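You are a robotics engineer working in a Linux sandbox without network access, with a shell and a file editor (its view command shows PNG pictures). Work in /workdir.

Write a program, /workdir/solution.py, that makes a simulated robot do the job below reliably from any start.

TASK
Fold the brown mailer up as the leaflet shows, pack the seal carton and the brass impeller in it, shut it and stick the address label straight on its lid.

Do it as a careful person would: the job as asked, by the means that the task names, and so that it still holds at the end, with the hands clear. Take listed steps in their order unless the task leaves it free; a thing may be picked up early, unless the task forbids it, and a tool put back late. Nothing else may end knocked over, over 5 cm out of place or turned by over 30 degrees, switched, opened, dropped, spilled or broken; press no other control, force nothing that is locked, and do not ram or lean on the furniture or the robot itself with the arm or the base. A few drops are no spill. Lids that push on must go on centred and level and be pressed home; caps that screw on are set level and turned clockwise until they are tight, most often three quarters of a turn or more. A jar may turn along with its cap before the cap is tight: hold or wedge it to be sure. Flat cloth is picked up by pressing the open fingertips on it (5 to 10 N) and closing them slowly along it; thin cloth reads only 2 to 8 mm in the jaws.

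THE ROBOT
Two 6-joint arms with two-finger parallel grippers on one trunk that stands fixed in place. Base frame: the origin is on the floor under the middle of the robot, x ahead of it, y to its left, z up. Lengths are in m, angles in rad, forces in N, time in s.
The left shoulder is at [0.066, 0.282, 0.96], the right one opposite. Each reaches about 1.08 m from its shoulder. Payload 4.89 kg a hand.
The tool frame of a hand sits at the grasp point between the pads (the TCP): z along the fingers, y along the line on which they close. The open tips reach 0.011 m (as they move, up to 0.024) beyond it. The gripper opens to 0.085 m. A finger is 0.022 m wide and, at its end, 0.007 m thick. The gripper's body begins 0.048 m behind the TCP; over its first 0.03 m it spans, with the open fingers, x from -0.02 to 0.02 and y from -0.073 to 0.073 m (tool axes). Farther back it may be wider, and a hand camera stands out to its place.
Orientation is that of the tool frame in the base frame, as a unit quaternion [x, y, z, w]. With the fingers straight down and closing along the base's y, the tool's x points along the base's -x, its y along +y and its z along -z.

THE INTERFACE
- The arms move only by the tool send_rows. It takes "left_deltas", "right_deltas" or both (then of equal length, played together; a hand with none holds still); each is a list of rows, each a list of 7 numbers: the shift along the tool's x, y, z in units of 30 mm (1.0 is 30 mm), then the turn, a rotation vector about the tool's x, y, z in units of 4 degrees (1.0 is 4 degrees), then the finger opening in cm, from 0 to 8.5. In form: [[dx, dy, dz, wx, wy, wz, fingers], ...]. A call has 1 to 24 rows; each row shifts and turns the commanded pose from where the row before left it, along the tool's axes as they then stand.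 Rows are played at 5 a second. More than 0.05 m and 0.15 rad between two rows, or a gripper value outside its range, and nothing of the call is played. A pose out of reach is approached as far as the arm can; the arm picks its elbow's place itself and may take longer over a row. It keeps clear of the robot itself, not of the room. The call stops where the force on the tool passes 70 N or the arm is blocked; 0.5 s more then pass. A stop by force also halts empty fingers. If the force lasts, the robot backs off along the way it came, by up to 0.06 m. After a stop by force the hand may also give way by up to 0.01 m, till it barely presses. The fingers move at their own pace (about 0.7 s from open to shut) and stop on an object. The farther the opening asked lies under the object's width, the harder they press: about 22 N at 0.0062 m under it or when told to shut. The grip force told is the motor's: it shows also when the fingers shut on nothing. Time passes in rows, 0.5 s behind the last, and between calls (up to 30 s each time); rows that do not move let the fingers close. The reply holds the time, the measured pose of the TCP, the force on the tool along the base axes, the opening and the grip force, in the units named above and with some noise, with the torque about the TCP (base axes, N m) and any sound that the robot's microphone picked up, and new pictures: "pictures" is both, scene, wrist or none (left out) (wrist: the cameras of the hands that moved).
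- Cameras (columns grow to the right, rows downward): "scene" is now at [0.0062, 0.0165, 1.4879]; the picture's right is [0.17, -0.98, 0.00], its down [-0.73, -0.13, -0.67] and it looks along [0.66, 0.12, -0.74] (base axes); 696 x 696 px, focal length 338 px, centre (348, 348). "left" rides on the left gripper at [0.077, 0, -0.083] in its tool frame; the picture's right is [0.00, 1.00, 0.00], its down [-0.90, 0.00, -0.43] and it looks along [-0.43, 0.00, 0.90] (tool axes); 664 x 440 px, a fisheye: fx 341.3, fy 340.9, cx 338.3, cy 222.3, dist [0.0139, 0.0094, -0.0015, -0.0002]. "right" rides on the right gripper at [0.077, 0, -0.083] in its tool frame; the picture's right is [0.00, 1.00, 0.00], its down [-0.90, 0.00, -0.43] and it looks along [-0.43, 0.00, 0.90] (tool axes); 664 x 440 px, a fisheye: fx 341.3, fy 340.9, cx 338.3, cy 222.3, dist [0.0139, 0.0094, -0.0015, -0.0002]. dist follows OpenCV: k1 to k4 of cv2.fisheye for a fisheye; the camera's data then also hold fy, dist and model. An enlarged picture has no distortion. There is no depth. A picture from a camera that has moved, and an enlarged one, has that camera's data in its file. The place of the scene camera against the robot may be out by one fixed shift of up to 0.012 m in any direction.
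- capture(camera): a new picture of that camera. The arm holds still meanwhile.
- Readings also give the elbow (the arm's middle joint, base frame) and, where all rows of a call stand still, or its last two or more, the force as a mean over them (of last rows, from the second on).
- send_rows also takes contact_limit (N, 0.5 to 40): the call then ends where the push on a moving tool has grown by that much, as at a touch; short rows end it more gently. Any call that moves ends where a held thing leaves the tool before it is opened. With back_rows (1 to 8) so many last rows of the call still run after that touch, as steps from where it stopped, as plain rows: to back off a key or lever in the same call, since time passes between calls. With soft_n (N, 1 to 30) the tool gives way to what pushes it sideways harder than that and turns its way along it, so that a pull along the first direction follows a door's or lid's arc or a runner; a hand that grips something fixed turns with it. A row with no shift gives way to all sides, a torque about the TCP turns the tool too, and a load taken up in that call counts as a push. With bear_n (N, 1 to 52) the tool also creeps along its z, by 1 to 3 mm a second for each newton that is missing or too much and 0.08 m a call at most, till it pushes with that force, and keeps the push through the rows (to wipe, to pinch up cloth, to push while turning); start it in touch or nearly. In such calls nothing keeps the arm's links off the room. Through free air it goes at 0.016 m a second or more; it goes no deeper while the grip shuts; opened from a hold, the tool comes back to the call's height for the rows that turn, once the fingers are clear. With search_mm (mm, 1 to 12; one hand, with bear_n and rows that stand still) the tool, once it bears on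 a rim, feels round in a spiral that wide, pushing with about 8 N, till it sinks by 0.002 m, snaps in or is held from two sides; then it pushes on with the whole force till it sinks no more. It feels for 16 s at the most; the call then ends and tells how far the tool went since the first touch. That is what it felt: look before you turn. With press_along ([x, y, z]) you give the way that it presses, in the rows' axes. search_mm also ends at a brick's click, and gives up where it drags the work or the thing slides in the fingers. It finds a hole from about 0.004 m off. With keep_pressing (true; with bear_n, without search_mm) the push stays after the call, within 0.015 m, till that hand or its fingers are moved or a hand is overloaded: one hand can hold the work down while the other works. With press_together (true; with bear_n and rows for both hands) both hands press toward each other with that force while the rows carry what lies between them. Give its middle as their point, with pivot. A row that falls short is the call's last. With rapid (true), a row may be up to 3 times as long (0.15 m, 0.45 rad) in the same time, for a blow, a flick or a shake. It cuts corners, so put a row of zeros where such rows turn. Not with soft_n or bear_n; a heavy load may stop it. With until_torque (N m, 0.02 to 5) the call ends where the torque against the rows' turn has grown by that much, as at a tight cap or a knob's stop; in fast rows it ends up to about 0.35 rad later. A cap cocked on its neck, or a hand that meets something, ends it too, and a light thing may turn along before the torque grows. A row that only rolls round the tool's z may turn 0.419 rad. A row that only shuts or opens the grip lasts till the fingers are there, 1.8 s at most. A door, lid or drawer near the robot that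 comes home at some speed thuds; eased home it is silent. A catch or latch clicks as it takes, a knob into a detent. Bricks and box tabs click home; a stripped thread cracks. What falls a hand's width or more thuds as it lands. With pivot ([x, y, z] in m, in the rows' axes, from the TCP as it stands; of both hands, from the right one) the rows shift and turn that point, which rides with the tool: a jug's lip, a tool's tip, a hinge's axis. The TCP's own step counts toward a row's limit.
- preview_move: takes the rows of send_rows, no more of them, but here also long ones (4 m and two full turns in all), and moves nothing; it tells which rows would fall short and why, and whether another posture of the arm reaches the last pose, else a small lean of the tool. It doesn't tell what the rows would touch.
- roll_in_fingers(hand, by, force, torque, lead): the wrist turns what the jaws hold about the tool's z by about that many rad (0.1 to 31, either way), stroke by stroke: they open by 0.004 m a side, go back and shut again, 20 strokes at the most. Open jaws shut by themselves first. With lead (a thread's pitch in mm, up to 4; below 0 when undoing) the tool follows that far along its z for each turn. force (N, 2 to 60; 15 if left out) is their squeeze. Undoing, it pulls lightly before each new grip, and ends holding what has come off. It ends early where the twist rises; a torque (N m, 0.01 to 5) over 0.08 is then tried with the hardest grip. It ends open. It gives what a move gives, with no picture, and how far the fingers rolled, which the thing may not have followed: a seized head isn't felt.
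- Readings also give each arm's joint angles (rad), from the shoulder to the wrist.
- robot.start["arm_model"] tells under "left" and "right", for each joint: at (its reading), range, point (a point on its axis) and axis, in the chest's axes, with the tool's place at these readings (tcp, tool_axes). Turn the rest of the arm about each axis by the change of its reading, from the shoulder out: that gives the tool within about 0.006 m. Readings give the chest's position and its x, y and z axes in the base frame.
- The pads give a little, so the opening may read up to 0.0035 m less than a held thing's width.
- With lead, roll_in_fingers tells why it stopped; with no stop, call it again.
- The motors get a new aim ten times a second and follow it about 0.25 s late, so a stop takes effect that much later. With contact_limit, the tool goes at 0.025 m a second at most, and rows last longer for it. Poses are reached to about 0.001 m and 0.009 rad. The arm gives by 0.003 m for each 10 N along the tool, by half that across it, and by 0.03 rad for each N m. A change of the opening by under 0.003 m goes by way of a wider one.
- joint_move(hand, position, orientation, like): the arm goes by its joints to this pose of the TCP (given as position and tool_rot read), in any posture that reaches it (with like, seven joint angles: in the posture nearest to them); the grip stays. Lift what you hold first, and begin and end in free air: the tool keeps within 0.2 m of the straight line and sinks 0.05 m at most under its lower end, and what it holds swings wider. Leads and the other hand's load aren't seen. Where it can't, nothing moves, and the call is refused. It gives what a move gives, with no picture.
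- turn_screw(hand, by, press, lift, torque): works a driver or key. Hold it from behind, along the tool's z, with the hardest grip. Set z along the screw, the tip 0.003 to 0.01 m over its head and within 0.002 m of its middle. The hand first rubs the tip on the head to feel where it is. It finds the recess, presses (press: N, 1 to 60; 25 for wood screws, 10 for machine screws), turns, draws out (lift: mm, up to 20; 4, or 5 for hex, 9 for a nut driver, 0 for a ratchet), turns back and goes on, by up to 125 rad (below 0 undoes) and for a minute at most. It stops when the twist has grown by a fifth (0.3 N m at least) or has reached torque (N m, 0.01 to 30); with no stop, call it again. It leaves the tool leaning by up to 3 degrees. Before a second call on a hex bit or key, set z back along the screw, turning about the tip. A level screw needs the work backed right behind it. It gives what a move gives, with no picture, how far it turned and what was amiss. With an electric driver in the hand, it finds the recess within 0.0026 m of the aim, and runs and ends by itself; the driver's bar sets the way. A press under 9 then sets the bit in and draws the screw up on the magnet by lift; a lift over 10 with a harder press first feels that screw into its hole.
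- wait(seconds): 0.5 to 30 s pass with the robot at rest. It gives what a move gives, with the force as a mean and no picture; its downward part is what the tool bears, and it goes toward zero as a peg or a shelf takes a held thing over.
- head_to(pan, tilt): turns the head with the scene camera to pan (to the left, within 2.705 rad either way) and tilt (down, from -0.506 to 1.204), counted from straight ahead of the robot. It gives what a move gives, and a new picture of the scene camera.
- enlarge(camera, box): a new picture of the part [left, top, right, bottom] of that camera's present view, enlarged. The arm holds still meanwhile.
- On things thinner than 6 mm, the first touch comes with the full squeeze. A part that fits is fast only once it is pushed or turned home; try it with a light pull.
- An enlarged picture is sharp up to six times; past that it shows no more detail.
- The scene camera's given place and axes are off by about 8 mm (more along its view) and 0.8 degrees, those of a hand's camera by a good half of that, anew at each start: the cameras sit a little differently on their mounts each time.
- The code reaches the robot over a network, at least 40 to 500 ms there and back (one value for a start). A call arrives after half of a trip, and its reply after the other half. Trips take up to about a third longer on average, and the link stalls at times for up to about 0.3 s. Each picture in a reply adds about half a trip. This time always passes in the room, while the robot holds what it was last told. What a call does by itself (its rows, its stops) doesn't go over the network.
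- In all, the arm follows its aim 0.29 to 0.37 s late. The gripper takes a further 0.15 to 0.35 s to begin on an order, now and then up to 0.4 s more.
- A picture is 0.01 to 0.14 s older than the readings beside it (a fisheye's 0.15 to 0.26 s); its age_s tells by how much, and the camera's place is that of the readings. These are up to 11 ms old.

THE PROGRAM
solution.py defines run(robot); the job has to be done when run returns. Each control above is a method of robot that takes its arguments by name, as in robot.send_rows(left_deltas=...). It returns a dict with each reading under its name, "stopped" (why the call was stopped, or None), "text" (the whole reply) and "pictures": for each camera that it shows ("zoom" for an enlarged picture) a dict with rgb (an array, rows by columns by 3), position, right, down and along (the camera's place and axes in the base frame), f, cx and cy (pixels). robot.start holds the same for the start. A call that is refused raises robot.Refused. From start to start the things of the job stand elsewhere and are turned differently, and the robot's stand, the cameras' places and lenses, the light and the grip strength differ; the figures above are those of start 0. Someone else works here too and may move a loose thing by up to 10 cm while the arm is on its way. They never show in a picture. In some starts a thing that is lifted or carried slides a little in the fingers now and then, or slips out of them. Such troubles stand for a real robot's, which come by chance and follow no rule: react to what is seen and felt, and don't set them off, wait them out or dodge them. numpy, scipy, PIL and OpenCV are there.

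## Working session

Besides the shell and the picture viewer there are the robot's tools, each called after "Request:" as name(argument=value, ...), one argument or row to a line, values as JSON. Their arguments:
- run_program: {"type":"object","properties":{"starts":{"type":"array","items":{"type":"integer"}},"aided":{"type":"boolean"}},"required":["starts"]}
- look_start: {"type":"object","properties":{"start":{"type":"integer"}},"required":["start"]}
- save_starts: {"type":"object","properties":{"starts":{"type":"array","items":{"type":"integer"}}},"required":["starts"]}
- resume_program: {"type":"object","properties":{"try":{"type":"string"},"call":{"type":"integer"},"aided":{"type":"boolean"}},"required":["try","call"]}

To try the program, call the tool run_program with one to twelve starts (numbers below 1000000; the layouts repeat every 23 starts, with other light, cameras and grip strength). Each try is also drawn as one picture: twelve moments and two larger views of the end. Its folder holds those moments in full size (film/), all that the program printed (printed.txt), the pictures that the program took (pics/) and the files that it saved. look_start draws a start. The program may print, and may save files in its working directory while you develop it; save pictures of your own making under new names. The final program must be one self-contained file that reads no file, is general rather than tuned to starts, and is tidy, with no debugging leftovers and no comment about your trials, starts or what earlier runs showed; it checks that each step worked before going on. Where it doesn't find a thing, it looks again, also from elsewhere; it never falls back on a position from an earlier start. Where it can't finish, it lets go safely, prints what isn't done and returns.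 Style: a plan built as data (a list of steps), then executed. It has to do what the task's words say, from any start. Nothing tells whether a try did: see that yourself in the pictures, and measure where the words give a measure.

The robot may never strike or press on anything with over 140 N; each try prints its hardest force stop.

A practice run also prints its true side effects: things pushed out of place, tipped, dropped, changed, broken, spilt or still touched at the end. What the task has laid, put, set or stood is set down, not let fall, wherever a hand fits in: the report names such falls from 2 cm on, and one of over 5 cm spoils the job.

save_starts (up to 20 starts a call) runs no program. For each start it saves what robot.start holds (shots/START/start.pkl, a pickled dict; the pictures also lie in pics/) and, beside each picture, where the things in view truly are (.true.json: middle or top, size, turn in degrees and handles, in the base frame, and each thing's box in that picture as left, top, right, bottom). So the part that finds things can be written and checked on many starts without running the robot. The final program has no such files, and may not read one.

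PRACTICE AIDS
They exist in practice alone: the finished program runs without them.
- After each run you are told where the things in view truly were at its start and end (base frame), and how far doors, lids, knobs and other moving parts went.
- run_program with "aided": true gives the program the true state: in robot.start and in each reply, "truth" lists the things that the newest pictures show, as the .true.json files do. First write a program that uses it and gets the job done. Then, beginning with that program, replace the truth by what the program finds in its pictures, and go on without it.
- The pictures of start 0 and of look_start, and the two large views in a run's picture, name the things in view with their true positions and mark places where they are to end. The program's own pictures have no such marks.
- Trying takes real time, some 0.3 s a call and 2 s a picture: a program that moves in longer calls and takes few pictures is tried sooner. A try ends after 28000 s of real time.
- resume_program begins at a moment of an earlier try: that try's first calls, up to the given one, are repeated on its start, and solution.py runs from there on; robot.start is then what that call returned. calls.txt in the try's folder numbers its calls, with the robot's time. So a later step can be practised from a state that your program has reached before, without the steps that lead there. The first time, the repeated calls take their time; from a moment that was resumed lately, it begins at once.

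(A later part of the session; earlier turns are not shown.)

```bash
cd /workdir && sed -n 1010,1510p solution.py
```

```text
def off_tray(job, look):
    """How far outside the walls of the tray a part lies, once there is a tray."""
    x, y, _ = local_place(job, look)
    return max(abs(x) - 90, abs(y) - 56) if job.box.get('right outer') else np.inf


def in_tray(job, look): return off_tray(job, look) < -12
def skew(job, look): return (local_place(job, look)[2] + 90) % 180 - 90 if look is CARTON else 0
def in_lane(p, **changes): return but(p, x=max(p[0], LANE), **changes)
def holds_part(job): return job.arms.gap('right') - 3 > job.arms.aim('right')[6] > 30


def grip_for(job, look):
    """The pose that grips a part as it lies: leaning if it is far off or by a wall, turned to where it has room."""
    def tilt(az): return np.linalg.norm(lean) / max(cosd(az - inward), 0.01)

    def awkwardness(grip):
        az, width = grip
        fingers = job.arms.frame.point((x, y, 0) + np.outer((-1, 1), vec(-sind(az), cosd(az), 0)) * (width / 2 + 14))
        room = job.table.room(fingers[:, :2], without=look).min()
        return tilt(az) + width / 2 + abs(az - inward) / 100 + 3 * job.attempt * max(12 - room, 0)

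    x, y, yaw = local_place(job, look)
    if in_tray(job, look):
        return but(IN_TRAY[look], x=x, y=y, z=8, daz=np.clip(skew(job, look), -30, 30),
                   ly=np.clip(-0.7 * y, -8, 8), gap=WIDTH[look] - 9)
    lean = lean_for('right', place_of(job.places[look])[:2]) @ job.arms.frame.axes[:2, :2]
    if off_tray(job, look) < 90:
        lean = 28 * vec(x, y) / np.hypot(x, y)
    inward = np.degrees(np.arctan2(lean[1], lean[0])) if lean.any() else -60 if look is CARTON else -20
    if look is CARTON:
        grips = [((yaw + a - inward + 180) % 360 - 180 + inward, 48 if a % 180 else 72) for a in range(0, 360, 90)]
    else:
        grips = [(inward + a, 52) for a in range(-120, 31, 30)]
    az, width = min(grips, key=awkwardness)
    lean = min(tilt(az), 40) * vec(cosd(az), sind(az))
    return pose(*(vec(x, y) - 0.2 * lean), 4 + 11 * sind(np.linalg.norm(lean)), az, *lean, gap=width - 9)


def pick_up(job, look):
    """Look at a part from close by, grip it and lift it a little. Gives the pose in which it was gripped."""
    def astride(grip, height):
        return drawn_back(but(grip, gap=min(grip[6] + (21 if in_tray(job, look) else 33), 85)), height)

    arms = job.arms
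    for _ in range(5):
        grip = grip_for(job, look)
        above = astride(grip, 96)
        round_tray = [in_lane(above, y=-20), in_lane(above)] if arms.aim('right')[1] < -20 < above[1] else []
        arms.go('right', *round_tray, above, still=2)
        if not job.find(look, [job.eyes.take('right')], 140):
            arms.go('right', in_lane(above), ASIDE)
            job.find_anywhere(look)
        elif np.linalg.norm((grip_for(job, look) - grip)[:2]) < 20:
            grip = grip_for(job, look)
            arms.go('right', astride(grip, 70), astride(grip, 28))
            if not arms.go('right', astride(grip, 6), contact_limit=6):
                arms.go('right', grip, still=3)
            carry(job, but(grip, dz=30))
            return grip
    raise Failed(f'the {look.shape.__name__} is not to be reached')


def carry(job, *path, **options):
    """Move on along the path for as long as the part is still in the fingers."""
    if holds_part(job):
        job.arms.go('right', *path, step=35, carrying=True, **options)


def set_down(job, put):
    """Lower what is held until it stands, and let go of it. True if it was still held."""
    arms, held = job.arms, holds_part(job)
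    for newtons in (4, 7):
        if arms.aim('right')[2] > put[2] + 8:
            carry(job, but(put, dz=-4), contact_limit=newtons)
    arms.go('right', opened(but(arms.aim('right'), dz=1), max(put[6] + 17, arms.aim('right')[6])), still=2)
    return held


def see_part(job, look):
    """Draw the hand back and look where the part has come to lie."""
    arms = job.arms
    job.places[look].update(zip('xy', arms.frame.point(arms.aim('right')[:3])))
    arms.go('right', drawn_back(arms.aim('right'), max(110 - arms.aim('right')[2], 10)), still=2)
    found = job.find(look, [job.eyes.take('right')], 120)
    arms.go('right', in_lane(arms.aim('right'), z=110), ASIDE)
    if not found:
        job.find_anywhere(look)


def carry_aside(job, look, grip):
    """Take what is held to a free spot within easy reach."""
    x, y, _ = job.arms.frame.local([*job.table.spot_for(look, job.box)[0], 0])
    carry(job, in_lane(grip, dz=30), but(grip, x=x, y=y, dz=30), but(grip, x=x, y=y, dz=14))
    set_down(job, but(grip, x=x, y=y))
    see_part(job, look)


def make_room(job, look):
    """Put a part down near at hand and out of the blank's way, unless it lies so already."""
    job.arms.frame = Frame(job.table.edge.origin[0] + 80, 50)
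    if job.table.spot_for(look, job.box)[1] > 60:
        carry_aside(job, look, pick_up(job, look))
    return job.table.spot_for(look, job.box)[1] <= 60


def shove(job, look, goal, within):
    """Push a part along the tray with the shut fingertips. True if its middle then lies that near to x = goal."""
    def tip(x, z): return pose(x, np.clip(y, -28, 28), z, lx=-x / 3, ly=-max(y, 0) / 2)

    arms, (x, y, _) = job.arms, local_place(job, look)
    if abs(x - goal) > within:
        side, reach = np.sign(x - goal), WIDTH[look] / 2 + 9 + min(abs(skew(job, look)), 45) / 4
        start, end = np.clip(x + side * (reach + 6), -77, 77), goal + side * reach
        arms.go('right', in_lane(tip(0, 110)), tip(start, 110), tip(start, 32))
        arms.go('right', tip(start, 11), contact_limit=6)
        arms.go('right', tip(end, arms.aim('right')[2]), step=10, still=1)
        arms.go('right', tip(end + 4 * side, 30))
        see_part(job, look)
        job.find_box()
    return abs(local_place(job, look)[0] - goal) <= within


def pack(job, look):
    """Pick a part up, carry it low to the tray, set it down inside and look that it lies there.

    A part that has slipped into the tray is pushed to where the hand fits round it, and is set down anew."""
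    if in_tray(job, look):
        if job.attempt > 5 or (look is IMPELLER and local_place(job, look)[0] < 18):
            print(f'The {look.shape.__name__} slipped into the tray and could not be gripped there again.')
            return True
        if not shove(job, look, IN_TRAY[look][0], 10 if look is CARTON else 5):
            return False
    grip = pick_up(job, look)
    put = but(IN_TRAY[look], gap=grip[6])
    if in_tray(job, look):
        put = but(put, z=grip[2] - 3, ly=grip[5])
    elif grip[4:6].any() or grip[6] > 50:
        carry_aside(job, look, grip)
        return False
    else:
        carry(job, in_lane(grip, dz=30), but(put, x=max(grip[0], LANE), dz=30))
        job.find_box()
        carry(job, but(put, x=190, dz=30))
        carry(job, but(put, x=165, z=84), but(put, x=42, z=84), but(put, x=23, z=55), but(put, dz=30))
    carry(job, but(put, dz=18))
    held = set_down(job, put)
    see_part(job, look)
    job.find_box()
    return held and in_tray(job, look)


# ---------------------------------------------------------------- the lid

def on_lid(job, p):
    """Pose p, given for a lid that stands upright on y = 0 and z = 0, on the lid as it stands."""
    back = job.box['back']
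    hinge = vec(0, 56.5 + 62.9 * cosd(back), 1.5 + 62.9 * sind(back))
    return swung(but(p, dy=hinge[1], dz=hinge[2]), hinge, [back + job.box['lid'] - 90, 0, 0])


def wing_grip(job, angle, gap=0, away=0):
    """The hand on a wing that stands at this angle to the lid."""
    return on_lid(job, swung(drawn_back(pose(108, 0, 44, az=0, lx=50, gap=gap), away), vec(81.8, 0, 0), [0, 0, -angle]))


def tuck_grip(job, angle, gap=0, away=0):
    """The hand on the tuck flap, which stands at this angle to the lid."""
    return on_lid(job, swung(drawn_back(pose(36, 0, 132, az=0, lx=45, gap=gap), away), vec(0, 0, 109.6), [angle, 0, 0]))


BESIDE_LID = pose(230, 20, 190, az=-30, lx=40, gap=45)


def take_wing(job, hand):
    """Grip a wing of the lid, as it stands."""
    angle = job.box.get(f'{hand} wing', 0)
    go(job, hand, BESIDE_LID, wing_grip(job, angle, 45, 70), wing_grip(job, angle, 45))
    go(job, hand, wing_grip(job, angle, 14), still=1)
    go(job, hand, wing_grip(job, angle), still=3)
    if holds_card(job, hand):
        return True
    go(job, hand, wing_grip(job, angle, 45), still=2)
    go(job, hand, wing_grip(job, angle, 45, 70), BESIDE_LID)
    job.find_box({f'{hand} wing': 0, 'lid': 0})
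    return False


def fold_tuck(job):
    """Swing the tuck flap forward, then bend it further between the open fingers."""
    def jaws(front, up, behind):
        return on_lid(job, pose(15, (behind - front) / 2, 109.6 + up, az=0, lx=45, gap=front + behind))

    arms, start = job.arms, job.box.get('tuck', 0)
    arms.go('right', but(BESIDE_LID, z=230))
    if start < 30:
        arms.go('right', tuck_grip(job, start, 45, 70), tuck_grip(job, start, 45))
        arms.go('right', tuck_grip(job, start, 14), still=1)
        arms.go('right', tuck_grip(job, start), still=3)
        arms.go('right', *(tuck_grip(job, a) for a in np.linspace(start, 82, 6)[1:]), still=5)
        arms.go('right', *(tuck_grip(job, a) for a in (62, 43)))
        arms.go('right', tuck_grip(job, 43, 24), still=2)
        arms.go('right', tuck_grip(job, 43, 24, 65))
    arms.go('right', but(jaws(22, 66, 16), dx=45), jaws(22, 52, 16), jaws(29, 25, 9), jaws(32, 6, 6),
            jaws(32, -6 - 4 * job.attempt, 2), step=15, still=2)
    arms.go('right', jaws(32, 6, 6), jaws(30, 30, 12), step=15)
    arms.go('right', but(jaws(30, 30, 12), x=140), BESIDE_LID)
    return job.find_box({'tuck': 60})['tuck'] > 48


def swing_wings(job):
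    """Swing each wing in while the other hand holds the lid, and let both go."""
    wings = {f'{hand} wing': 54 for hand in HANDS}
    for hand in HANDS[::-1]:
        go(job, hand, *(wing_grip(job, a) for a in range(15, 106, 15)), still=2)
        go(job, hand, *(wing_grip(job, a) for a in (88, 71, 54)))
    job.arms.move(both(wing_grip(job, 54, 24)), still=2)
    job.arms.move(both(wing_grip(job, 54, 24, 55), wing_jaws(job, 24, 95, 16)))
    box = job.find_box(wings)
    return min(box[wing] for wing in wings) > 35


def wing_jaws(job, front, out, behind):
    """The fingertips that far in front of and behind the lid, and that far out from a wing's crease."""
    return on_lid(job, pose(81.8 + out, (behind - front) / 2, 56, az=0, lx=65, gap=front + behind))


def pinch_wings(job):
    """Fold the wings flat onto the lid between the fingers: they spring back to stand square."""
    def path(*stops): return {hand: [sided(hand, wing_jaws(job, *s)) for s in stops] for hand in hands}

    arms, wings = job.arms, {f'{hand} wing': 93 for hand in HANDS}
    hands = [hand for hand in HANDS if job.box[f'{hand} wing'] < 86] or HANDS
    arms.move(path((24, 70, 16), (24, 34, 16)))
    arms.move(path((27, 12, 13), (30, -4, 10), (30, -18, 4), (26, -28, 3)), step=12)
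    arms.move(path((14, -30, 2.5)), step=15, still=1)
    arms.move(path((7.5 - job.attempt, -30, 1.5)), still=4 + 10 * job.attempt)
    arms.move(path((14, -30, 4), (28, -26, 6), (32, -10, 10), (30, 10, 12), (30, 60, 12), (24, 95, 16)), step=15)
    box = job.find_box(wings)
    return min(box[wing] for wing in wings) >= 86 - 4 * job.attempt


def behind_lid(lid, gap, below, lift=0, lean=0, tilt=0):
    """The open hand astride the tuck's crease, its rear fingertip on the lid that far below it."""
    hinge = vec(np.interp(lid, [0, 25], [62, 57]), 64.4)
    touch = hinge + (109.6 - below) * vec(-sind(lid), cosd(lid)) + 1.5 * vec(cosd(lid), sind(lid))
    y, z = touch - gap / 2 * vec(cosd(tilt), sind(tilt))
    return pose(20, y, z + lift + 11 * sind(lean), az=0, lx=lean, ly=-tilt, gap=gap)


def astride(lid, tuck, below):
    """Lid and tuck flap between the fingers, the flap bent to that angle."""
    half = 90 - tuck / 2
    return behind_lid(lid, 2 * (below * sind(half) + 1.5 * cosd(half)), below, tilt=lid - half)


def shut_lid(job):
    """Hold the tray down, swing the lid over with the tuck flap bent in between the fingers, and press it home."""
    arms, holding = job.arms, pose(98, 0, 76, az=0, lx=22)
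    arms.move({'left': [mirrored(p) for p in (pose(170, 0, 140, az=0, lx=35), but(holding, z=100), holding)],
               'right': [pose(170, 40, 190, az=0, lx=45, gap=52), pose(110, 45, 235, az=0, lx=45, gap=80)]})
    if not arms.press('left', 15):
        return False
    if job.box['lid'] < 25:
        arms.go('right', behind_lid(-12, 80, 10, 50, 40, -10), behind_lid(-12, 80, 10, 0, 40, -10))
        arms.go('right', behind_lid(5, 80, 10, 0, 35, -14), behind_lid(25, 80, 12, 0, 20, -18),
                behind_lid(45, 80, 16, tilt=-20), step=18)
    else:
        arms.go('right', behind_lid(45, 80, 16, 60, tilt=-20), behind_lid(45, 80, 16, tilt=-20), step=25)
    arms.go('right', behind_lid(45, 72, 26, tilt=-24),
            *(astride(*a) for a in ((45, 56, 38), (45, 70, 39), (45, 82, 39), (46, 93, 39), (48, 104, 38))),
            behind_lid(52, 40, 36, tilt=19), step=15, still=1)
    arms.go('right', *(behind_lid(lid, 40, below, tilt=tilt) for lid, below, tilt in (
        (60, 36, 26), (66, 35, 26), (72, 33, 17), (78, 32, 7), (85, 32, -6))), step=8)
    for lid in (90, 94, 97):
        arms.go('right', behind_lid(lid, 40, 32, tilt=-16), step=4, still=2)
        if arms.force('right')[2] > 12:
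            break
    arms.wait(3)
    arms.go('right', but(arms.aim('right'), dz=15), step=3)
    arms.move({'right': [but(arms.aim('right'), dz=70), SIDE_VIEW],
               'left': [but(arms.aim('left'), dz=30), mirrored(SIDE_VIEW)]})
    return is_shut(job)


SIDE_VIEW = pose(215, -10, 140, az=0, lx=48, gap=85)


def is_shut(job):
    """Look across the top of the mailer: no card may show where an open lid would be."""
    def outline(lid): return view.outline(mailer({**box, 'lid': lid}, view.place()[0]))

    job.arms.move(both(SIDE_VIEW), still=2)
    job.box['back'] = 90
    job.find_box({'lid': 90, 'tuck': 88})
    view = job.eyes.take('right')
    box = fit(MAILER, {**job.box, 'lid': 90}, [view], {'x': 2, 'y': 2, 'yaw': 1})[1]
    shut = grown(outline(90), 1)
    job.box['lid'] = next((lid for lid in (0, 20, 45, 65, 78) if view.warm[outline(lid) > shut].mean() > 0.5), 90)
    return job.box['lid'] == 90


# ---------------------------------------------------------------- the label

LABEL_PLACE, LID_TOP, TILE, CORNER = vec(19.5, -2.5), 65.5, 31.7, vec(33, 16)


def by_corner(x, y, z, pitch, gap=0):
    """Holding the label by its front left corner; its front third hinges at y and z, and its middle is at x."""
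    shut = pose(x - CORNER[0], y - CORNER[1] * cosd(pitch), z + CORNER[1] * sind(pitch), az=-180, ly=pitch - 90)
    return opened(shut, gap)


def face_label(job, picture):
    """Of the label's four ways round, take the one that has the feeder's body behind it."""
    state, behind = job.places[LABEL], table_grid(-35, 35, 68, 88, 5, LABEL.height) - TABLE * UP
    state['yaw'] = min(state['yaw'] + vec(0, 90, -90), key=lambda yaw: abs(yaw) / 200 + picture.read(
        picture.table, frame_of({**state, 'yaw': yaw}).point(behind)).mean())


def peel_label(job):
    """Grip a free corner of the label and peel it off its backing from the side."""
    arms, box = job.arms, job.arms.frame

    def corner(gap=0): return by_corner(0, -TILE / 2, LABEL.height, 32, gap)

    def peeled(first, second=0, third=0):
        return but(swung(corner(), vec(-TILE / 2, 0, LABEL.height), [0, first, 0]),
                   dx=TILE * (2 - cosd(second) - cosd(third)), dz=TILE * (sind(second) + sind(third)))

    def seen_from(view):
        arms.frame = frame_of(job.places[LABEL])
        arms.go('left', view, still=2)
        picture = job.eyes.take('left')
        if not job.find(LABEL, [picture], 130):
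            arms.frame = box
            job.find_anywhere(LABEL)
            return False
        face_label(job, picture)
        before, arms.frame = arms.frame, frame_of(job.places[LABEL])
        return np.linalg.norm(arms.frame.origin - before.origin) < 12 and abs(arms.frame.yaw - before.yaw) < 10

    if not all(map(seen_from, (pose(0, -50, 175, az=-170, ly=-25, gap=46), but(drawn_back(corner(46), 65), dz=25)))):
        arms.frame = box
        return False
    arms.go('left', drawn_back(corner(46), 40))
    arms.go('left', corner(46), step=15, still=1)
    arms.go('left', corner(10), still=1)
    arms.go('left', corner(), still=4)
    for angles in ((10,), (20,), (24,), (24, 4), (24, 8), (24, 14), (24, 22), (24, 24, 5), (24, 24, 12), (24, 24, 24)):
        if not ease(arms, 'left', peeled(*angles)):
            arms.go('left', opened(arms.aim('left'), 30), still=2)
            arms.go('left', drawn_back(arms.aim('left'), 60))
            arms.frame = box
            return False
    arms.go('left', but(peeled(24, 24, 24), dz=20), but(corner(), dz=120), step=20)
    arms.frame = box
    return see_held_label(job)


def ease(arms, hand, goal):
    """Go to a pose against glue, giving it time to yield. True if the hand got there."""
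    for _ in range(8):
        stopped = arms.go(hand, goal, swing=4, still=3, contact_limit=5)
        for _ in range(8):
            if np.linalg.norm(arms.force(hand)) > 5:
                arms.wait(2)
        if not stopped:
            return True
    return False


def see_held_label(job):
    """Let the label hang straight down and measure how it sits in the fingers."""
    job.arms.go('left', pose(-220, -30, 165, az=-180), still=4)
    job.held = dict(hand=job.arms.measured('left', 0), beside=CORNER[0], beyond=CORNER[1] + TILE / 2, askew=0, swing=0)
    picture = job.eyes.close_up(held_label(job.held, None)[0], margin=50)
    agreement, seen = fit(HELD_LABEL, job.held, [picture], dict(beside=6, beyond=6, askew=8, swing=4),
                          reaches=(36, 20, 12, 7, 4, 4))
    if agreement > 0.6:
        job.held = seen
    return picture.pale[picture.outline(held_label(job.held, None)) > 0].mean() > 0.5


def lay_label(job):
    """Lower the label onto its far edge, lay it down, pin it with the other hand and let go."""
    def tilted(angle, gap=0):
        grip = by_corner(0, TILE * (1.5 - 2 * cosd(angle)), LID_TOP + 2 * TILE * sind(angle), 35, gap)
        grip = but(grip, dx=CORNER[0] - job.held['beside'], dy=CORNER[1] + TILE / 2 - job.held['beyond'])
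        return but(swung(grip, np.zeros(3), [0, 0, -job.held['askew']]), dx=LABEL_PLACE[0], dy=LABEL_PLACE[1])

    arms, pin = job.arms, pose(LABEL_PLACE[0] + 28, LABEL_PLACE[1], LID_TOP, az=0, lx=35)
    job.find_box()
    arms.go('left', but(tilted(50), dx=-150, dz=70), but(tilted(50), dx=-60, dz=40), but(tilted(50), dz=25), still=2)
    arms.go('left', *map(tilted, (52, 45, 37, 30, 22, 15, 7, 0)), step=6, still=1)
    arms.go('right', but(pin, x=120, dz=40), but(pin, dz=30), but(pin, dz=13))
    pinned = arms.press('right', 8)
    for gap in (4, 8, 14):
        arms.go('left', tilted(0, gap), still=3)
    arms.go('left', drawn_back(tilted(0, 14), 45), step=5)
    arms.go('left', drawn_back(tilted(0, 14), 80), mirrored(ASIDE))
    arms.go('right', but(pin, dz=15))
    return pinned


def press_label(job):
    """Press the label on all over, and look that it lies straight on a lid that is still shut."""
    arms, pressed = job.arms, []
    for i, j in ((0, 0), (0, 1), (1, 1), (1, 0), (1, -1), (0, -1), (-1, -1), (-1, 0), (-1, 1)):
        spot = pose(*(LABEL_PLACE + TILE * vec(i, j)), LID_TOP, az=0, lx=10)
        arms.go('right', but(arms.aim('right'), z=LID_TOP + 14), but(spot, dz=14), but(spot, dz=7))
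        pressed.append(arms.go('right', but(spot, dz=-15), contact_limit=8))
    arms.go('right', but(arms.aim('right'), z=LID_TOP + 30), SIDE_VIEW)
    shut = is_shut(job)
    job.places[LABEL] = {**job.box, **dict(zip('xy', arms.frame.point([*LABEL_PLACE, 0]))), 'z': LID_TOP}
    picture = job.eyes.close_up(label(job.places[LABEL], None)[0])
    agreement, job.places[LABEL] = fit(LABEL_ON_CARD, job.places[LABEL], [picture], {'x': 10, 'y': 10, 'yaw': 8})
    x, y, yaw = local_place(job, LABEL)
    return all(pressed) and shut and agreement > 0.7 and abs(yaw) < 5 and np.hypot(*(LABEL_PLACE - (x, y))) < 12


def clear_hands(job):
    """Take both hands up and aside, and feel that they touch nothing."""
    job.arms.move(both(but(ASIDE, z=220, gap=60)), still=2)
    return all(np.linalg.norm(job.arms.force(hand)) < 5 for hand in HANDS)


def let_go(job):
    """Set down what is carried, open the fingers and take the hands up and away."""
    arms = job.arms
    if holds_part(job):
        arms.go('right', but(arms.aim('right'), z=3), contact_limit=4)
    for hand in HANDS:
        arms.resync(hand, turned=True)
        arms.go(hand, opened(arms.aim(hand), min(arms.gap(hand) + 14, 85)), still=2)
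        arms.go(hand, drawn_back(arms.aim(hand), 70), contact_limit=20)
        arms.go(hand, but(arms.aim(hand), z=max(arms.aim(hand)[2], 200)), contact_limit=20)


# ---------------------------------------------------------------- the plan

# A step whose check fails is tried again, beginning `back` steps earlier.
Step = namedtuple('Step', 'what action arguments tries back', defaults=((), 3, 0))

PLAN = [
    Step('find the things on the table', survey),
    Step('put the seal carton within easy reach', make_room, (CARTON,), tries=5),
    Step('put the brass impeller within easy reach', make_room, (IMPELLER,), tries=5),
    Step('slide the blank to the edge of the table', slide_blank, tries=9),
    Step('raise the back wall', raise_back, back=1),
    Step('raise the front wall', raise_front),
    Step('hold the front wall with the right hand', hold_front, ('right',)),
    Step('fold the left ears', fold_ears, ('left',)),
    Step('hold the front wall with the left hand', hold_front, ('left',)),
    Step('fold the right ears', fold_ears, ('right',)),
    Step('set the back wall upright', right_back_wall),
    Step('roll and lock the right side wall', roll_side, ('right',), tries=1),
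    Step('change hands on the front wall', hold_front, ('right',)),
    Step('roll and lock the left side wall', roll_side, ('left',), tries=1),
    Step('push the tray onto the table', push_inland, ('right',), tries=1),
    Step('press the right side wall home', seat_wall, ('right',)),
    Step('press the left side wall home', seat_wall, ('left',)),
    Step('pack the seal carton', pack, (CARTON,), tries=8),
    Step('push the seal carton aside, but clear of where the wing comes in', shove, (CARTON, -42, 6), tries=4),
    Step('pack the brass impeller', pack, (IMPELLER,), tries=8),
    Step('hold the lid by its left wing', take_wing, ('left',)),
    Step('fold the tuck flap', fold_tuck),
    Step('take the right wing', take_wing, ('right',)),
    Step('swing the wings in', swing_wings, tries=1),
    Step('crease the wings', pinch_wings),
    Step('shut the lid', shut_lid),
    Step('peel the label off the feeder', peel_label, tries=6),
    Step('lay the label on the lid', lay_label, tries=1),
    Step('press the label on', press_label, tries=1),
    Step('take the hands away', clear_hands),
]


def run(robot):
    job, failures, at = Job(robot), [0] * len(PLAN), 0
    try:
        while at < len(PLAN):
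            step, job.attempt = PLAN[at], failures[at]
            if step.action(job, *step.arguments):
                at += 1
                continue
            failures[at] += 1
            if failures[at] >= step.tries:
                raise Failed('its check failed')
            at -= step.back
        print('The mailer is folded, packed, shut and labelled.')
    except (Failed, robot.Refused) as reason:
        print(f'Could not {PLAN[at].what}: {reason}. Not done: {"; ".join(step.what for step in PLAN[at:])}.')
        with contextlib.suppress(Failed, robot.Refused):
            let_go(job)
```

Request:
run_program(
  starts=[20,21,22,54,55,56,57,58,59,60],
  aided=false,
)

```text
start 20: the program ran to its end; ended at 625 s after 302 calls; force stops 0; side effects: none; picture: runs/061_start20/film.png
truly, at the start (base frame, m): brown mailer middle [0.832, 0.086, 0.741], turned 65.0 degrees; seal carton middle [0.721, -0.228, 0.749], turned 77.0 degrees; brown mailer inside top [0.829, 0.088, 0.743], turned 65.0 degrees; brass impeller middle [0.821, -0.169, 0.749], turned 141.0 degrees; address label middle [0.713, 0.395, 0.815], turned -73.0 degrees; label feeder middle [0.747, 0.405, 0.777], turned -73.0 degrees; brown mailer right lid wing middle [0.718, 0.256, 0.741], turned to 0.0 degrees (shut 90.0, open 0.0); brown mailer right back ear middle [0.802, 0.227, 0.741], turned to 0.0 degrees (shut 90.0, open 0.0); brown mailer tuck flap middle [0.599, 0.195, 0.741], turned to -0.0 degrees (shut 90.0, open 0.0); brown mailer lid middle [0.674, 0.16, 0.741], turned to -0.0 degrees (shut 90.0, open 0.0); brown mailer left inner wall middle [0.75, -0.09, 0.741], turned to 0.0 degrees (shut 90.0, open 0.0); brown mailer left lid wing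 middle [0.63, 0.065, 0.741], turned to 0.0 degrees (shut 90.0, open 0.0); brown mailer left back ear middle [0.705, 0.019, 0.741], turned to 0.0 degrees (shut 90.0, open 0.0); brown mailer left wall top middle [0.765, -0.059, 0.741], turned to 0.0 degrees (shut 90.0, open 0.0); brown mailer back wall middle [0.752, 0.124, 0.741], turned to -0.0 degrees (shut 90.0, open 0.0); brown mailer left outer wall middle [0.78, -0.027, 0.741], turned to -0.0 degrees (shut 90.0, open 0.0)
truly, at the end (base frame, m): brown mailer middle [0.692, 0.004, 0.741], turned -89.0 degrees; address label middle [0.693, -0.014, 0.804], turned -90.0 degrees; label feeder middle [0.747, 0.405, 0.777], turned -73.0 degrees; brown mailer right wall top middle [0.694, -0.086, 0.804], turned to 90.6 degrees (shut 90.0, open 0.0); brown mailer left wall top middle [0.691, 0.094, 0.804], turned to 91.7 degrees (shut 90.0, open 0.0); brown mailer right outer wall middle [0.694, -0.089, 0.773], turned to 89.6 degrees (shut 90.0, open 0.0); brown mailer left outer wall middle [0.691, 0.098, 0.773], turned to 89.6 degrees (shut 90.0, open 0.0); brown mailer right inner wall middle [0.694, -0.082, 0.773], turned to 88.7 degrees (shut 90.0, open 0.0); brown mailer right lid wing middle [0.695, -0.077, 0.779], turned to 92.9 degrees (shut 90.0, open 0.0); brown mailer left inner wall middle [0.691, 0.091, 0.773], turned to 87.6 degrees (shut 90.0, open 0.0); brown mailer left lid wing middle [0.693, 0.085, 0.779], turned to 92.8 degrees (shut 90.0, open 0.0); scrap tray middle [0.73, -0.52, 0.755], turned -90.0 degrees; brown mailer lid middle [0.693, 0.004, 0.802], turned to 91.6 degrees (shut 90.0, open 0.0); brown mailer front wall middle [0.635, 0.003, 0.773], turned to 89.0 degrees (shut 90.0, open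 0.0); brown mailer tuck flap middle [0.639, 0.003, 0.772], turned to 88.0 degrees (shut 90.0, open 0.0); brown mailer back wall middle [0.748, 0.005, 0.773], turned to 90.8 degrees (shut 90.0, open 0.0)
truly, parts that move: brown mailer right lid wing turns from 90 (shut) to 0 (open) degrees: 0 at the start, 0 to 172 on the way, 92.9 at the end; brown mailer right back ear turns from 90 (shut) to 0 (open) degrees: 0 at the start, -16.6 to 149.3 on the way, 89.5 at the end; brown mailer tuck flap turns from 90 (shut) to 0 (open) degrees: -0 at the start, -0 to 115.5 on the way, 88 at the end; brown mailer lid turns from 90 (shut) to 0 (open) degrees: -0 at the start, -2.5 to 91.6 on the way, 91.6 at the end; brown mailer left inner wall turns from 90 (shut) to 0 (open) degrees: 0 at the start, 0 to 108.9 on the way, 87.6 at the end; brown mailer left lid wing turns from 90 (shut) to 0 (open) degrees: 0 at the start, -2.2 to 170.5 on the way, 92.8 at the end; brown mailer left back ear turns from 90 (shut) to 0 (open) degrees: 0 at the start, -16.6 to 148.5 on the way, 89.5 at the end; brown mailer left wall top turns from 90 (shut) to 0 (open) degrees: 0 at the start, 0 to 92.6 on the way, 91.7 at the end
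The mailer is folded, packed, shut and labelled.

start 21: the program ran to its end; ended at 701 s after 297 calls; force stops 0; side effects: none; picture: runs/061_start21/film.png
truly, at the start (base frame, m): brown mailer middle [0.695, -0.02, 0.741], turned -97.0 degrees; seal carton middle [0.707, -0.301, 0.749], turned 14.0 degrees; brown mailer inside top [0.699, -0.02, 0.743], turned -97.0 degrees; brass impeller middle [0.936, -0.184, 0.749], turned 170.0 degrees; address label middle [0.815, 0.382, 0.815], turned -109.0 degrees; scrap tray middle [0.73, -0.52, 0.755], turned -90.0 degrees; brown mailer right inner wall middle [0.672, -0.213, 0.741], turned to 0.0 degrees (shut 90.0, open 0.0); brown mailer left inner wall middle [0.718, 0.173, 0.741], turned to 0.0 degrees (shut 90.0, open 0.0); brown mailer left wall top middle [0.714, 0.139, 0.741], turned to 0.0 degrees (shut 90.0, open 0.0); brown mailer left front ear middle [0.623, 0.105, 0.741], turned to -0.0 degrees (shut 90.0, open 0.0); brown mailer right wall top middle [0.676, -0.178, 0.741], turned to 0.0 degrees (shut 90.0, open 0.0); brown mailer left outer wall middle [0.71, 0.104, 0.741], turned to -0.0 degrees (shut 90.0, open 0.0); brown mailer right outer wall middle [0.681, -0.144, 0.741], turned to -0.0 degrees (shut 90.0, open 0.0); brown mailer right back ear middle [0.768, -0.144, 0.741], turned to 0.0 degrees (shut 90.0, open 0.0); brown mailer left back ear middle [0.795, 0.084, 0.741], turned to 0.0 degrees (shut 90.0, open 0.0); label feeder middle [0.849, 0.371, 0.777], turned -109.0 degrees
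truly, at the end (base frame, m): brown mailer middle [0.685, -0.001, 0.741], turned -87.0 degrees; address label middle [0.687, -0.019, 0.804], turned -87.0 degrees; brown mailer right wall top middle [0.69, -0.091, 0.804], turned to 90.8 degrees (shut 90.0, open 0.0); brown mailer left wall top middle [0.681, 0.089, 0.804], turned to 91.9 degrees (shut 90.0, open 0.0); brown mailer right outer wall middle [0.69, -0.094, 0.773], turned to 89.6 degrees (shut 90.0, open 0.0); brown mailer left outer wall middle [0.681, 0.092, 0.773], turned to 89.6 degrees (shut 90.0, open 0.0); brown mailer right inner wall middle [0.69, -0.087, 0.773], turned to 88.6 degrees (shut 90.0, open 0.0); brown mailer left inner wall middle [0.681, 0.085, 0.773], turned to 87.5 degrees (shut 90.0, open 0.0); brown mailer right lid wing middle [0.691, -0.081, 0.779], turned to 95.0 degrees (shut 90.0, open 0.0); brown mailer left lid wing middle [0.683, 0.078, 0.779], turned to 97.0 degrees (shut 90.0, open 0.0); label feeder middle [0.849, 0.371, 0.777], turned -109.0 degrees; scrap tray middle [0.73, -0.52, 0.755], turned -90.0 degrees; brown mailer lid middle [0.687, -0.001, 0.802], turned to 92.1 degrees (shut 90.0, open 0.0); brown mailer front wall middle [0.628, -0.004, 0.773], turned to 89.0 degrees (shut 90.0, open 0.0); brown mailer tuck flap middle [0.632, -0.004, 0.772], turned to 87.4 degrees (shut 90.0, open 0.0); brown mailer back wall middle [0.742, 0.002, 0.773], turned to 90.3 degrees (shut 90.0, open 0.0)
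truly, parts that move: brown mailer right inner wall turns from 90 (shut) to 0 (open) degrees: 0 at the start, 0 to 122 on the way, 88.6 at the end; brown mailer left inner wall turns from 90 (shut) to 0 (open) degrees: 0 at the start, 0 to 109.5 on the way, 87.5 at the end; brown mailer left wall top turns from 90 (shut) to 0 (open) degrees: 0 at the start, 0 to 93 on the way, 91.9 at the end; brown mailer left front ear turns from 90 (shut) to 0 (open) degrees: -0 at the start, -2.2 to 158.9 on the way, 89.5 at the end; brown mailer right wall top turns from 90 (shut) to 0 (open) degrees: 0 at the start, 0 to 92.3 on the way, 90.8 at the end; brown mailer left outer wall turns from 90 (shut) to 0 (open) degrees: -0 at the start, -0 to 90.4 on the way, 89.6 at the end; brown mailer right outer wall turns from 90 (shut) to 0 (open) degrees: -0 at the start, -0 to 90.4 on the way, 89.6 at the end; brown mailer right back ear turns from 90 (shut) to 0 (open) degrees: 0 at the start, -16.9 to 147.4 on the way, 89.5 at the end
The mailer is folded, packed, shut and labelled.

start 22: the program ran to its end; ended at 614 s after 304 calls; force stops 0; side effects: none; picture: runs/061_start22/film.png
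truly, at the start (base frame, m): brown mailer middle [0.749, 0.118, 0.741], turned -118.0 degrees; seal carton middle [0.674, -0.168, 0.749], turned -136.0 degrees; brown mailer inside top [0.753, 0.116, 0.743], turned -118.0 degrees; brass impeller middle [0.905, -0.1, 0.749], turned 23.0 degrees; address label middle [0.927, 0.456, 0.815], turned -53.0 degrees; brown mailer right inner wall middle [0.659, -0.054, 0.741], turned to 0.0 degrees (shut 90.0, open 0.0); brown mailer right wall top middle [0.675, -0.024, 0.741], turned to 0.0 degrees (shut 90.0, open 0.0); brown mailer left front ear middle [0.726, 0.26, 0.741], turned to -0.0 degrees (shut 90.0, open 0.0); brown mailer front wall middle [0.672, 0.159, 0.741], turned to 0.0 degrees (shut 90.0, open 0.0); brown mailer right outer wall middle [0.691, 0.007, 0.741], turned to -0.0 degrees (shut 90.0, open 0.0); brown mailer right back ear middle [0.772, -0.024, 0.741], turned to 0.0 degrees (shut 90.0, open 0.0); brown mailer right front ear middle [0.619, 0.056, 0.741], turned to -0.0 degrees (shut 90.0, open 0.0); scrap tray middle [0.73, -0.42, 0.755], turned -90.0 degrees; brown mailer right lid wing middle [0.855, -0.057, 0.741], turned to 0.0 degrees (shut 90.0, open 0.0); brown mailer left outer wall middle [0.808, 0.228, 0.741], turned to -0.0 degrees (shut 90.0, open 0.0); brown mailer left wall top middle [0.824, 0.259, 0.741], turned to 0.0 degrees (shut 90.0, open 0.0)
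truly, at the end (base frame, m): brown mailer middle [0.678, 0.194, 0.741], turned -88.0 degrees; address label middle [0.68, 0.176, 0.804], turned -88.0 degrees; brown mailer right wall top middle [0.682, 0.104, 0.805], turned to 90.0 degrees (shut 90.0, open 0.0); brown mailer left wall top middle [0.675, 0.285, 0.804], turned to 92.2 degrees (shut 90.0, open 0.0); brown mailer right front ear middle [0.65, 0.103, 0.772], turned to 89.5 degrees (shut 90.0, open 0.0); brown mailer right outer wall middle [0.682, 0.101, 0.773], turned to 89.6 degrees (shut 90.0, open 0.0); brown mailer left outer wall middle [0.675, 0.288, 0.773], turned to 89.6 degrees (shut 90.0, open 0.0); brown mailer right inner wall middle [0.682, 0.108, 0.774], turned to 89.4 degrees (shut 90.0, open 0.0); brown mailer left inner wall middle [0.675, 0.281, 0.773], turned to 87.1 degrees (shut 90.0, open 0.0); brown mailer left lid wing middle [0.677, 0.276, 0.779], turned to 91.2 degrees (shut 90.0, open 0.0); brown mailer right lid wing middle [0.683, 0.117, 0.779], turned to 102.0 degrees (shut 90.0, open 0.0); brown mailer lid middle [0.679, 0.194, 0.802], turned to 91.9 degrees (shut 90.0, open 0.0); brown mailer front wall middle [0.621, 0.192, 0.773], turned to 89.0 degrees (shut 90.0, open 0.0); brown mailer tuck flap middle [0.625, 0.192, 0.772], turned to 87.7 degrees (shut 90.0, open 0.0); brown mailer back wall middle [0.735, 0.196, 0.773], turned to 90.6 degrees (shut 90.0, open 0.0); scrap tray middle [0.73, -0.42, 0.755], turned -90.0 degrees
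truly, parts that move: brown mailer right inner wall turns from 90 (shut) to 0 (open) degrees: 0 at the start, 0 to 112.5 on the way, 89.4 at the end; brown mailer right wall top turns from 90 (shut) to 0 (open) degrees: 0 at the start, 0 to 91.2 on the way, 90 at the end; brown mailer left front ear turns from 90 (shut) to 0 (open) degrees: -0 at the start, -0 to 158.2 on the way, 89.5 at the end; brown mailer front wall turns from 90 (shut) to 0 (open) degrees: 0 at the start, -1.2 to 131.6 on the way, 89 at the end; brown mailer right outer wall turns from 90 (shut) to 0 (open) degrees: -0 at the start, -0 to 90.4 on the way, 89.6 at the end; brown mailer right back ear turns from 90 (shut) to 0 (open) degrees: 0 at the start, -19.9 to 152.7 on the way, 89.5 at the end; brown mailer right front ear turns from 90 (shut) to 0 (open) degrees: -0 at the start, -0 to 158.9 on the way, 89.5 at the end; brown mailer right lid wing turns from 90 (shut) to 0 (open) degrees: 0 at the start, 0 to 172 on the way, 102 at the end
The mailer is folded, packed, shut and labelled.

start 54: the program ran to its end; ended at 582 s after 282 calls; force stops 0; side effects: none; picture: runs/061_start54/film.png
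truly, at the start (base frame, m): brown mailer middle [0.759, -0.02, 0.741], turned -110.0 degrees; seal carton middle [0.713, -0.35, 0.749], turned -28.0 degrees; brown mailer inside top [0.763, -0.021, 0.743], turned -110.0 degrees; brass impeller middle [0.877, -0.265, 0.749], turned -136.0 degrees; address label middle [0.798, 0.383, 0.815], turned -103.0 degrees; brown mailer right inner wall middle [0.693, -0.202, 0.741], turned to 0.0 degrees (shut 90.0, open 0.0); scrap tray middle [0.73, -0.52, 0.755], turned -90.0 degrees; brown mailer right wall top middle [0.705, -0.17, 0.741], turned to 0.0 degrees (shut 90.0, open 0.0); brown mailer left front ear middle [0.716, 0.118, 0.741], turned to -0.0 degrees (shut 90.0, open 0.0); brown mailer right outer wall middle [0.716, -0.137, 0.741], turned to -0.0 degrees (shut 90.0, open 0.0); brown mailer front wall middle [0.676, 0.01, 0.741], turned to 0.0 degrees (shut 90.0, open 0.0); brown mailer right back ear middle [0.801, -0.157, 0.741], turned to 0.0 degrees (shut 90.0, open 0.0); brown mailer right front ear middle [0.638, -0.098, 0.741], turned to -0.0 degrees (shut 90.0, open 0.0); brown mailer right lid wing middle [0.888, -0.178, 0.741], turned to 0.0 degrees (shut 90.0, open 0.0); brown mailer left outer wall middle [0.801, 0.098, 0.741], turned to -0.0 degrees (shut 90.0, open 0.0); brown mailer left wall top middle [0.813, 0.131, 0.741], turned to 0.0 degrees (shut 90.0, open 0.0)
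truly, at the end (base frame, m): brown mailer middle [0.689, -0.02, 0.741], turned -85.0 degrees; address label middle [0.691, -0.037, 0.804], turned -84.0 degrees; brown mailer left wall top middle [0.681, 0.07, 0.804], turned to 92.6 degrees (shut 90.0, open 0.0); brown mailer right wall top middle [0.698, -0.11, 0.804], turned to 91.6 degrees (shut 90.0, open 0.0); brown mailer left front ear middle [0.649, 0.067, 0.772], turned to 89.5 degrees (shut 90.0, open 0.0); brown mailer left outer wall middle [0.68, 0.073, 0.773], turned to 89.6 degrees (shut 90.0, open 0.0); brown mailer right outer wall middle [0.698, -0.113, 0.773], turned to 89.6 degrees (shut 90.0, open 0.0); brown mailer left inner wall middle [0.681, 0.066, 0.773], turned to 86.7 degrees (shut 90.0, open 0.0); brown mailer left lid wing middle [0.684, 0.061, 0.779], turned to 92.2 degrees (shut 90.0, open 0.0); brown mailer right inner wall middle [0.697, -0.106, 0.773], turned to 87.8 degrees (shut 90.0, open 0.0); brown mailer right lid wing middle [0.699, -0.1, 0.779], turned to 93.8 degrees (shut 90.0, open 0.0); scrap tray middle [0.73, -0.52, 0.755], turned -90.0 degrees; label feeder middle [0.832, 0.375, 0.777], turned -103.0 degrees; brown mailer lid middle [0.691, -0.02, 0.802], turned to 92.3 degrees (shut 90.0, open 0.0); brown mailer front wall middle [0.632, -0.025, 0.773], turned to 89.0 degrees (shut 90.0, open 0.0); brown mailer tuck flap middle [0.636, -0.025, 0.772], turned to 87.2 degrees (shut 90.0, open 0.0)
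truly, parts that move: brown mailer right inner wall turns from 90 (shut) to 0 (open) degrees: 0 at the start, 0 to 120.3 on the way, 87.8 at the end; brown mailer right wall top turns from 90 (shut) to 0 (open) degrees: 0 at the start, 0 to 93.1 on the way, 91.6 at the end; brown mailer left front ear turns from 90 (shut) to 0 (open) degrees: -0 at the start, -0.6 to 162.6 on the way, 89.5 at the end; brown mailer right outer wall turns from 90 (shut) to 0 (open) degrees: -0 at the start, -0 to 90.4 on the way, 89.6 at the end; brown mailer front wall turns from 90 (shut) to 0 (open) degrees: 0 at the start, -1.3 to 134.6 on the way, 89 at the end; brown mailer right back ear turns from 90 (shut) to 0 (open) degrees: 0 at the start, -16.4 to 149.4 on the way, 89.5 at the end; brown mailer right front ear turns from 90 (shut) to 0 (open) degrees: -0 at the start, -0.6 to 155.8 on the way, 89.5 at the end; brown mailer right lid wing turns from 90 (shut) to 0 (open) degrees: 0 at the start, 0 to 171.1 on the way, 93.8 at the end
The mailer is folded, packed, shut and labelled.

start 55: the program ran to its end; ended at 552 s after 276 calls; force stops 0; side effects: none; picture: runs/061_start55/film.png
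truly, at the start (base frame, m): brown mailer middle [0.729, 0.074, 0.741], turned -101.0 degrees; seal carton middle [0.762, -0.312, 0.749], turned -167.0 degrees; brown mailer inside top [0.733, 0.073, 0.743], turned -101.0 degrees; brass impeller middle [0.876, -0.177, 0.749], turned 13.0 degrees; address label middle [0.858, 0.358, 0.815], turned -105.0 degrees; brown mailer left front ear middle [0.667, 0.204, 0.741], turned to -0.0 degrees (shut 90.0, open 0.0); brown mailer right inner wall middle [0.691, -0.116, 0.741], turned to 0.0 degrees (shut 90.0, open 0.0); brown mailer right wall top middle [0.698, -0.082, 0.741], turned to 0.0 degrees (shut 90.0, open 0.0); brown mailer left inner wall middle [0.768, 0.265, 0.741], turned to 0.0 degrees (shut 90.0, open 0.0); brown mailer left wall top middle [0.761, 0.231, 0.741], turned to 0.0 degrees (shut 90.0, open 0.0); brown mailer left outer wall middle [0.754, 0.197, 0.741], turned to -0.0 degrees (shut 90.0, open 0.0); brown mailer front wall middle [0.643, 0.092, 0.741], turned to 0.0 degrees (shut 90.0, open 0.0); brown mailer right outer wall middle [0.705, -0.048, 0.741], turned to -0.0 degrees (shut 90.0, open 0.0); brown mailer right front ear middle [0.622, -0.021, 0.741], turned to -0.0 degrees (shut 90.0, open 0.0); brown mailer right back ear middle [0.791, -0.056, 0.741], turned to 0.0 degrees (shut 90.0, open 0.0); scrap tray middle [0.73, -0.52, 0.755], turned -90.0 degrees
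truly, at the end (base frame, m): brown mailer middle [0.684, 0.013, 0.741], turned -89.0 degrees; address label middle [0.686, -0.004, 0.804], turned -90.0 degrees; brown mailer right wall top middle [0.685, -0.077, 0.805], turned to 89.8 degrees (shut 90.0, open 0.0); brown mailer left wall top middle [0.682, 0.104, 0.804], turned to 91.7 degrees (shut 90.0, open 0.0); brown mailer right outer wall middle [0.685, -0.08, 0.773], turned to 89.6 degrees (shut 90.0, open 0.0); brown mailer left outer wall middle [0.682, 0.107, 0.773], turned to 89.6 degrees (shut 90.0, open 0.0); brown mailer right inner wall middle [0.685, -0.073, 0.774], turned to 89.6 degrees (shut 90.0, open 0.0); brown mailer right lid wing middle [0.687, -0.067, 0.779], turned to 94.5 degrees (shut 90.0, open 0.0); brown mailer left inner wall middle [0.682, 0.1, 0.773], turned to 87.7 degrees (shut 90.0, open 0.0); brown mailer left lid wing middle [0.685, 0.094, 0.779], turned to 93.1 degrees (shut 90.0, open 0.0); scrap tray middle [0.73, -0.52, 0.755], turned -90.0 degrees; brown mailer lid middle [0.685, 0.013, 0.802], turned to 92.5 degrees (shut 90.0, open 0.0); label feeder middle [0.893, 0.349, 0.777], turned -105.0 degrees; brown mailer front wall middle [0.627, 0.013, 0.773], turned to 89.0 degrees (shut 90.0, open 0.0); brown mailer tuck flap middle [0.63, 0.013, 0.772], turned to 87.0 degrees (shut 90.0, open 0.0); brown mailer back wall middle [0.74, 0.014, 0.773], turned to 89.9 degrees (shut 90.0, open 0.0)
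truly, parts that move: brown mailer left front ear turns from 90 (shut) to 0 (open) degrees: -0 at the start, -2.5 to 157.4 on the way, 89.5 at the end; brown mailer right inner wall turns from 90 (shut) to 0 (open) degrees: 0 at the start, 0 to 123.6 on the way, 89.6 at the end; brown mailer right wall top turns from 90 (shut) to 0 (open) degrees: 0 at the start, 0 to 91.4 on the way, 89.8 at the end; brown mailer left inner wall turns from 90 (shut) to 0 (open) degrees: 0 at the start, 0 to 99.4 on the way, 87.7 at the end; brown mailer left wall top turns from 90 (shut) to 0 (open) degrees: 0 at the start, 0 to 91.9 on the way, 91.7 at the end; brown mailer left outer wall turns from 90 (shut) to 0 (open) degrees: -0 at the start, -0 to 90.4 on the way, 89.6 at the end; brown mailer front wall turns from 90 (shut) to 0 (open) degrees: 0 at the start, -1.3 to 135.8 on the way, 89 at the end; brown mailer right outer wall turns from 90 (shut) to 0 (open) degrees: -0 at the start, -0 to 90.5 on the way, 89.6 at the end
The mailer is folded, packed, shut and labelled.

start 56: the program ran to its end; ended at 636 s after 298 calls; force stops 0; side effects: none; picture: runs/061_start56/film.png
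truly, at the start (base frame, m): brown mailer middle [0.782, 0.18, 0.741], turned -55.0 degrees; seal carton middle [0.758, -0.165, 0.749], turned 72.0 degrees; brown mailer inside top [0.785, 0.182, 0.743], turned -55.0 degrees; brass impeller middle [0.938, -0.155, 0.749], turned -57.0 degrees; address label middle [0.748, 0.493, 0.815], turned -100.0 degrees; label feeder middle [0.783, 0.487, 0.777], turned -100.0 degrees; brown mailer left inner wall middle [0.671, 0.339, 0.741], turned to 0.0 degrees (shut 90.0, open 0.0); brown mailer left wall top middle [0.691, 0.311, 0.741], turned to 0.0 degrees (shut 90.0, open 0.0); brown mailer left outer wall middle [0.71, 0.282, 0.741], turned to -0.0 degrees (shut 90.0, open 0.0); brown mailer left back ear middle [0.787, 0.324, 0.741], turned to 0.0 degrees (shut 90.0, open 0.0); brown mailer left front ear middle [0.645, 0.225, 0.741], turned to -0.0 degrees (shut 90.0, open 0.0); brown mailer left lid wing middle [0.865, 0.366, 0.741], turned to 0.0 degrees (shut 90.0, open 0.0); brown mailer back wall middle [0.854, 0.23, 0.741], turned to -0.0 degrees (shut 90.0, open 0.0); brown mailer lid middle [0.925, 0.279, 0.741], turned to -0.0 degrees (shut 90.0, open 0.0); brown mailer front wall middle [0.71, 0.13, 0.741], turned to 0.0 degrees (shut 90.0, open 0.0); brown mailer tuck flap middle [0.993, 0.327, 0.741], turned to -0.0 degrees (shut 90.0, open 0.0)
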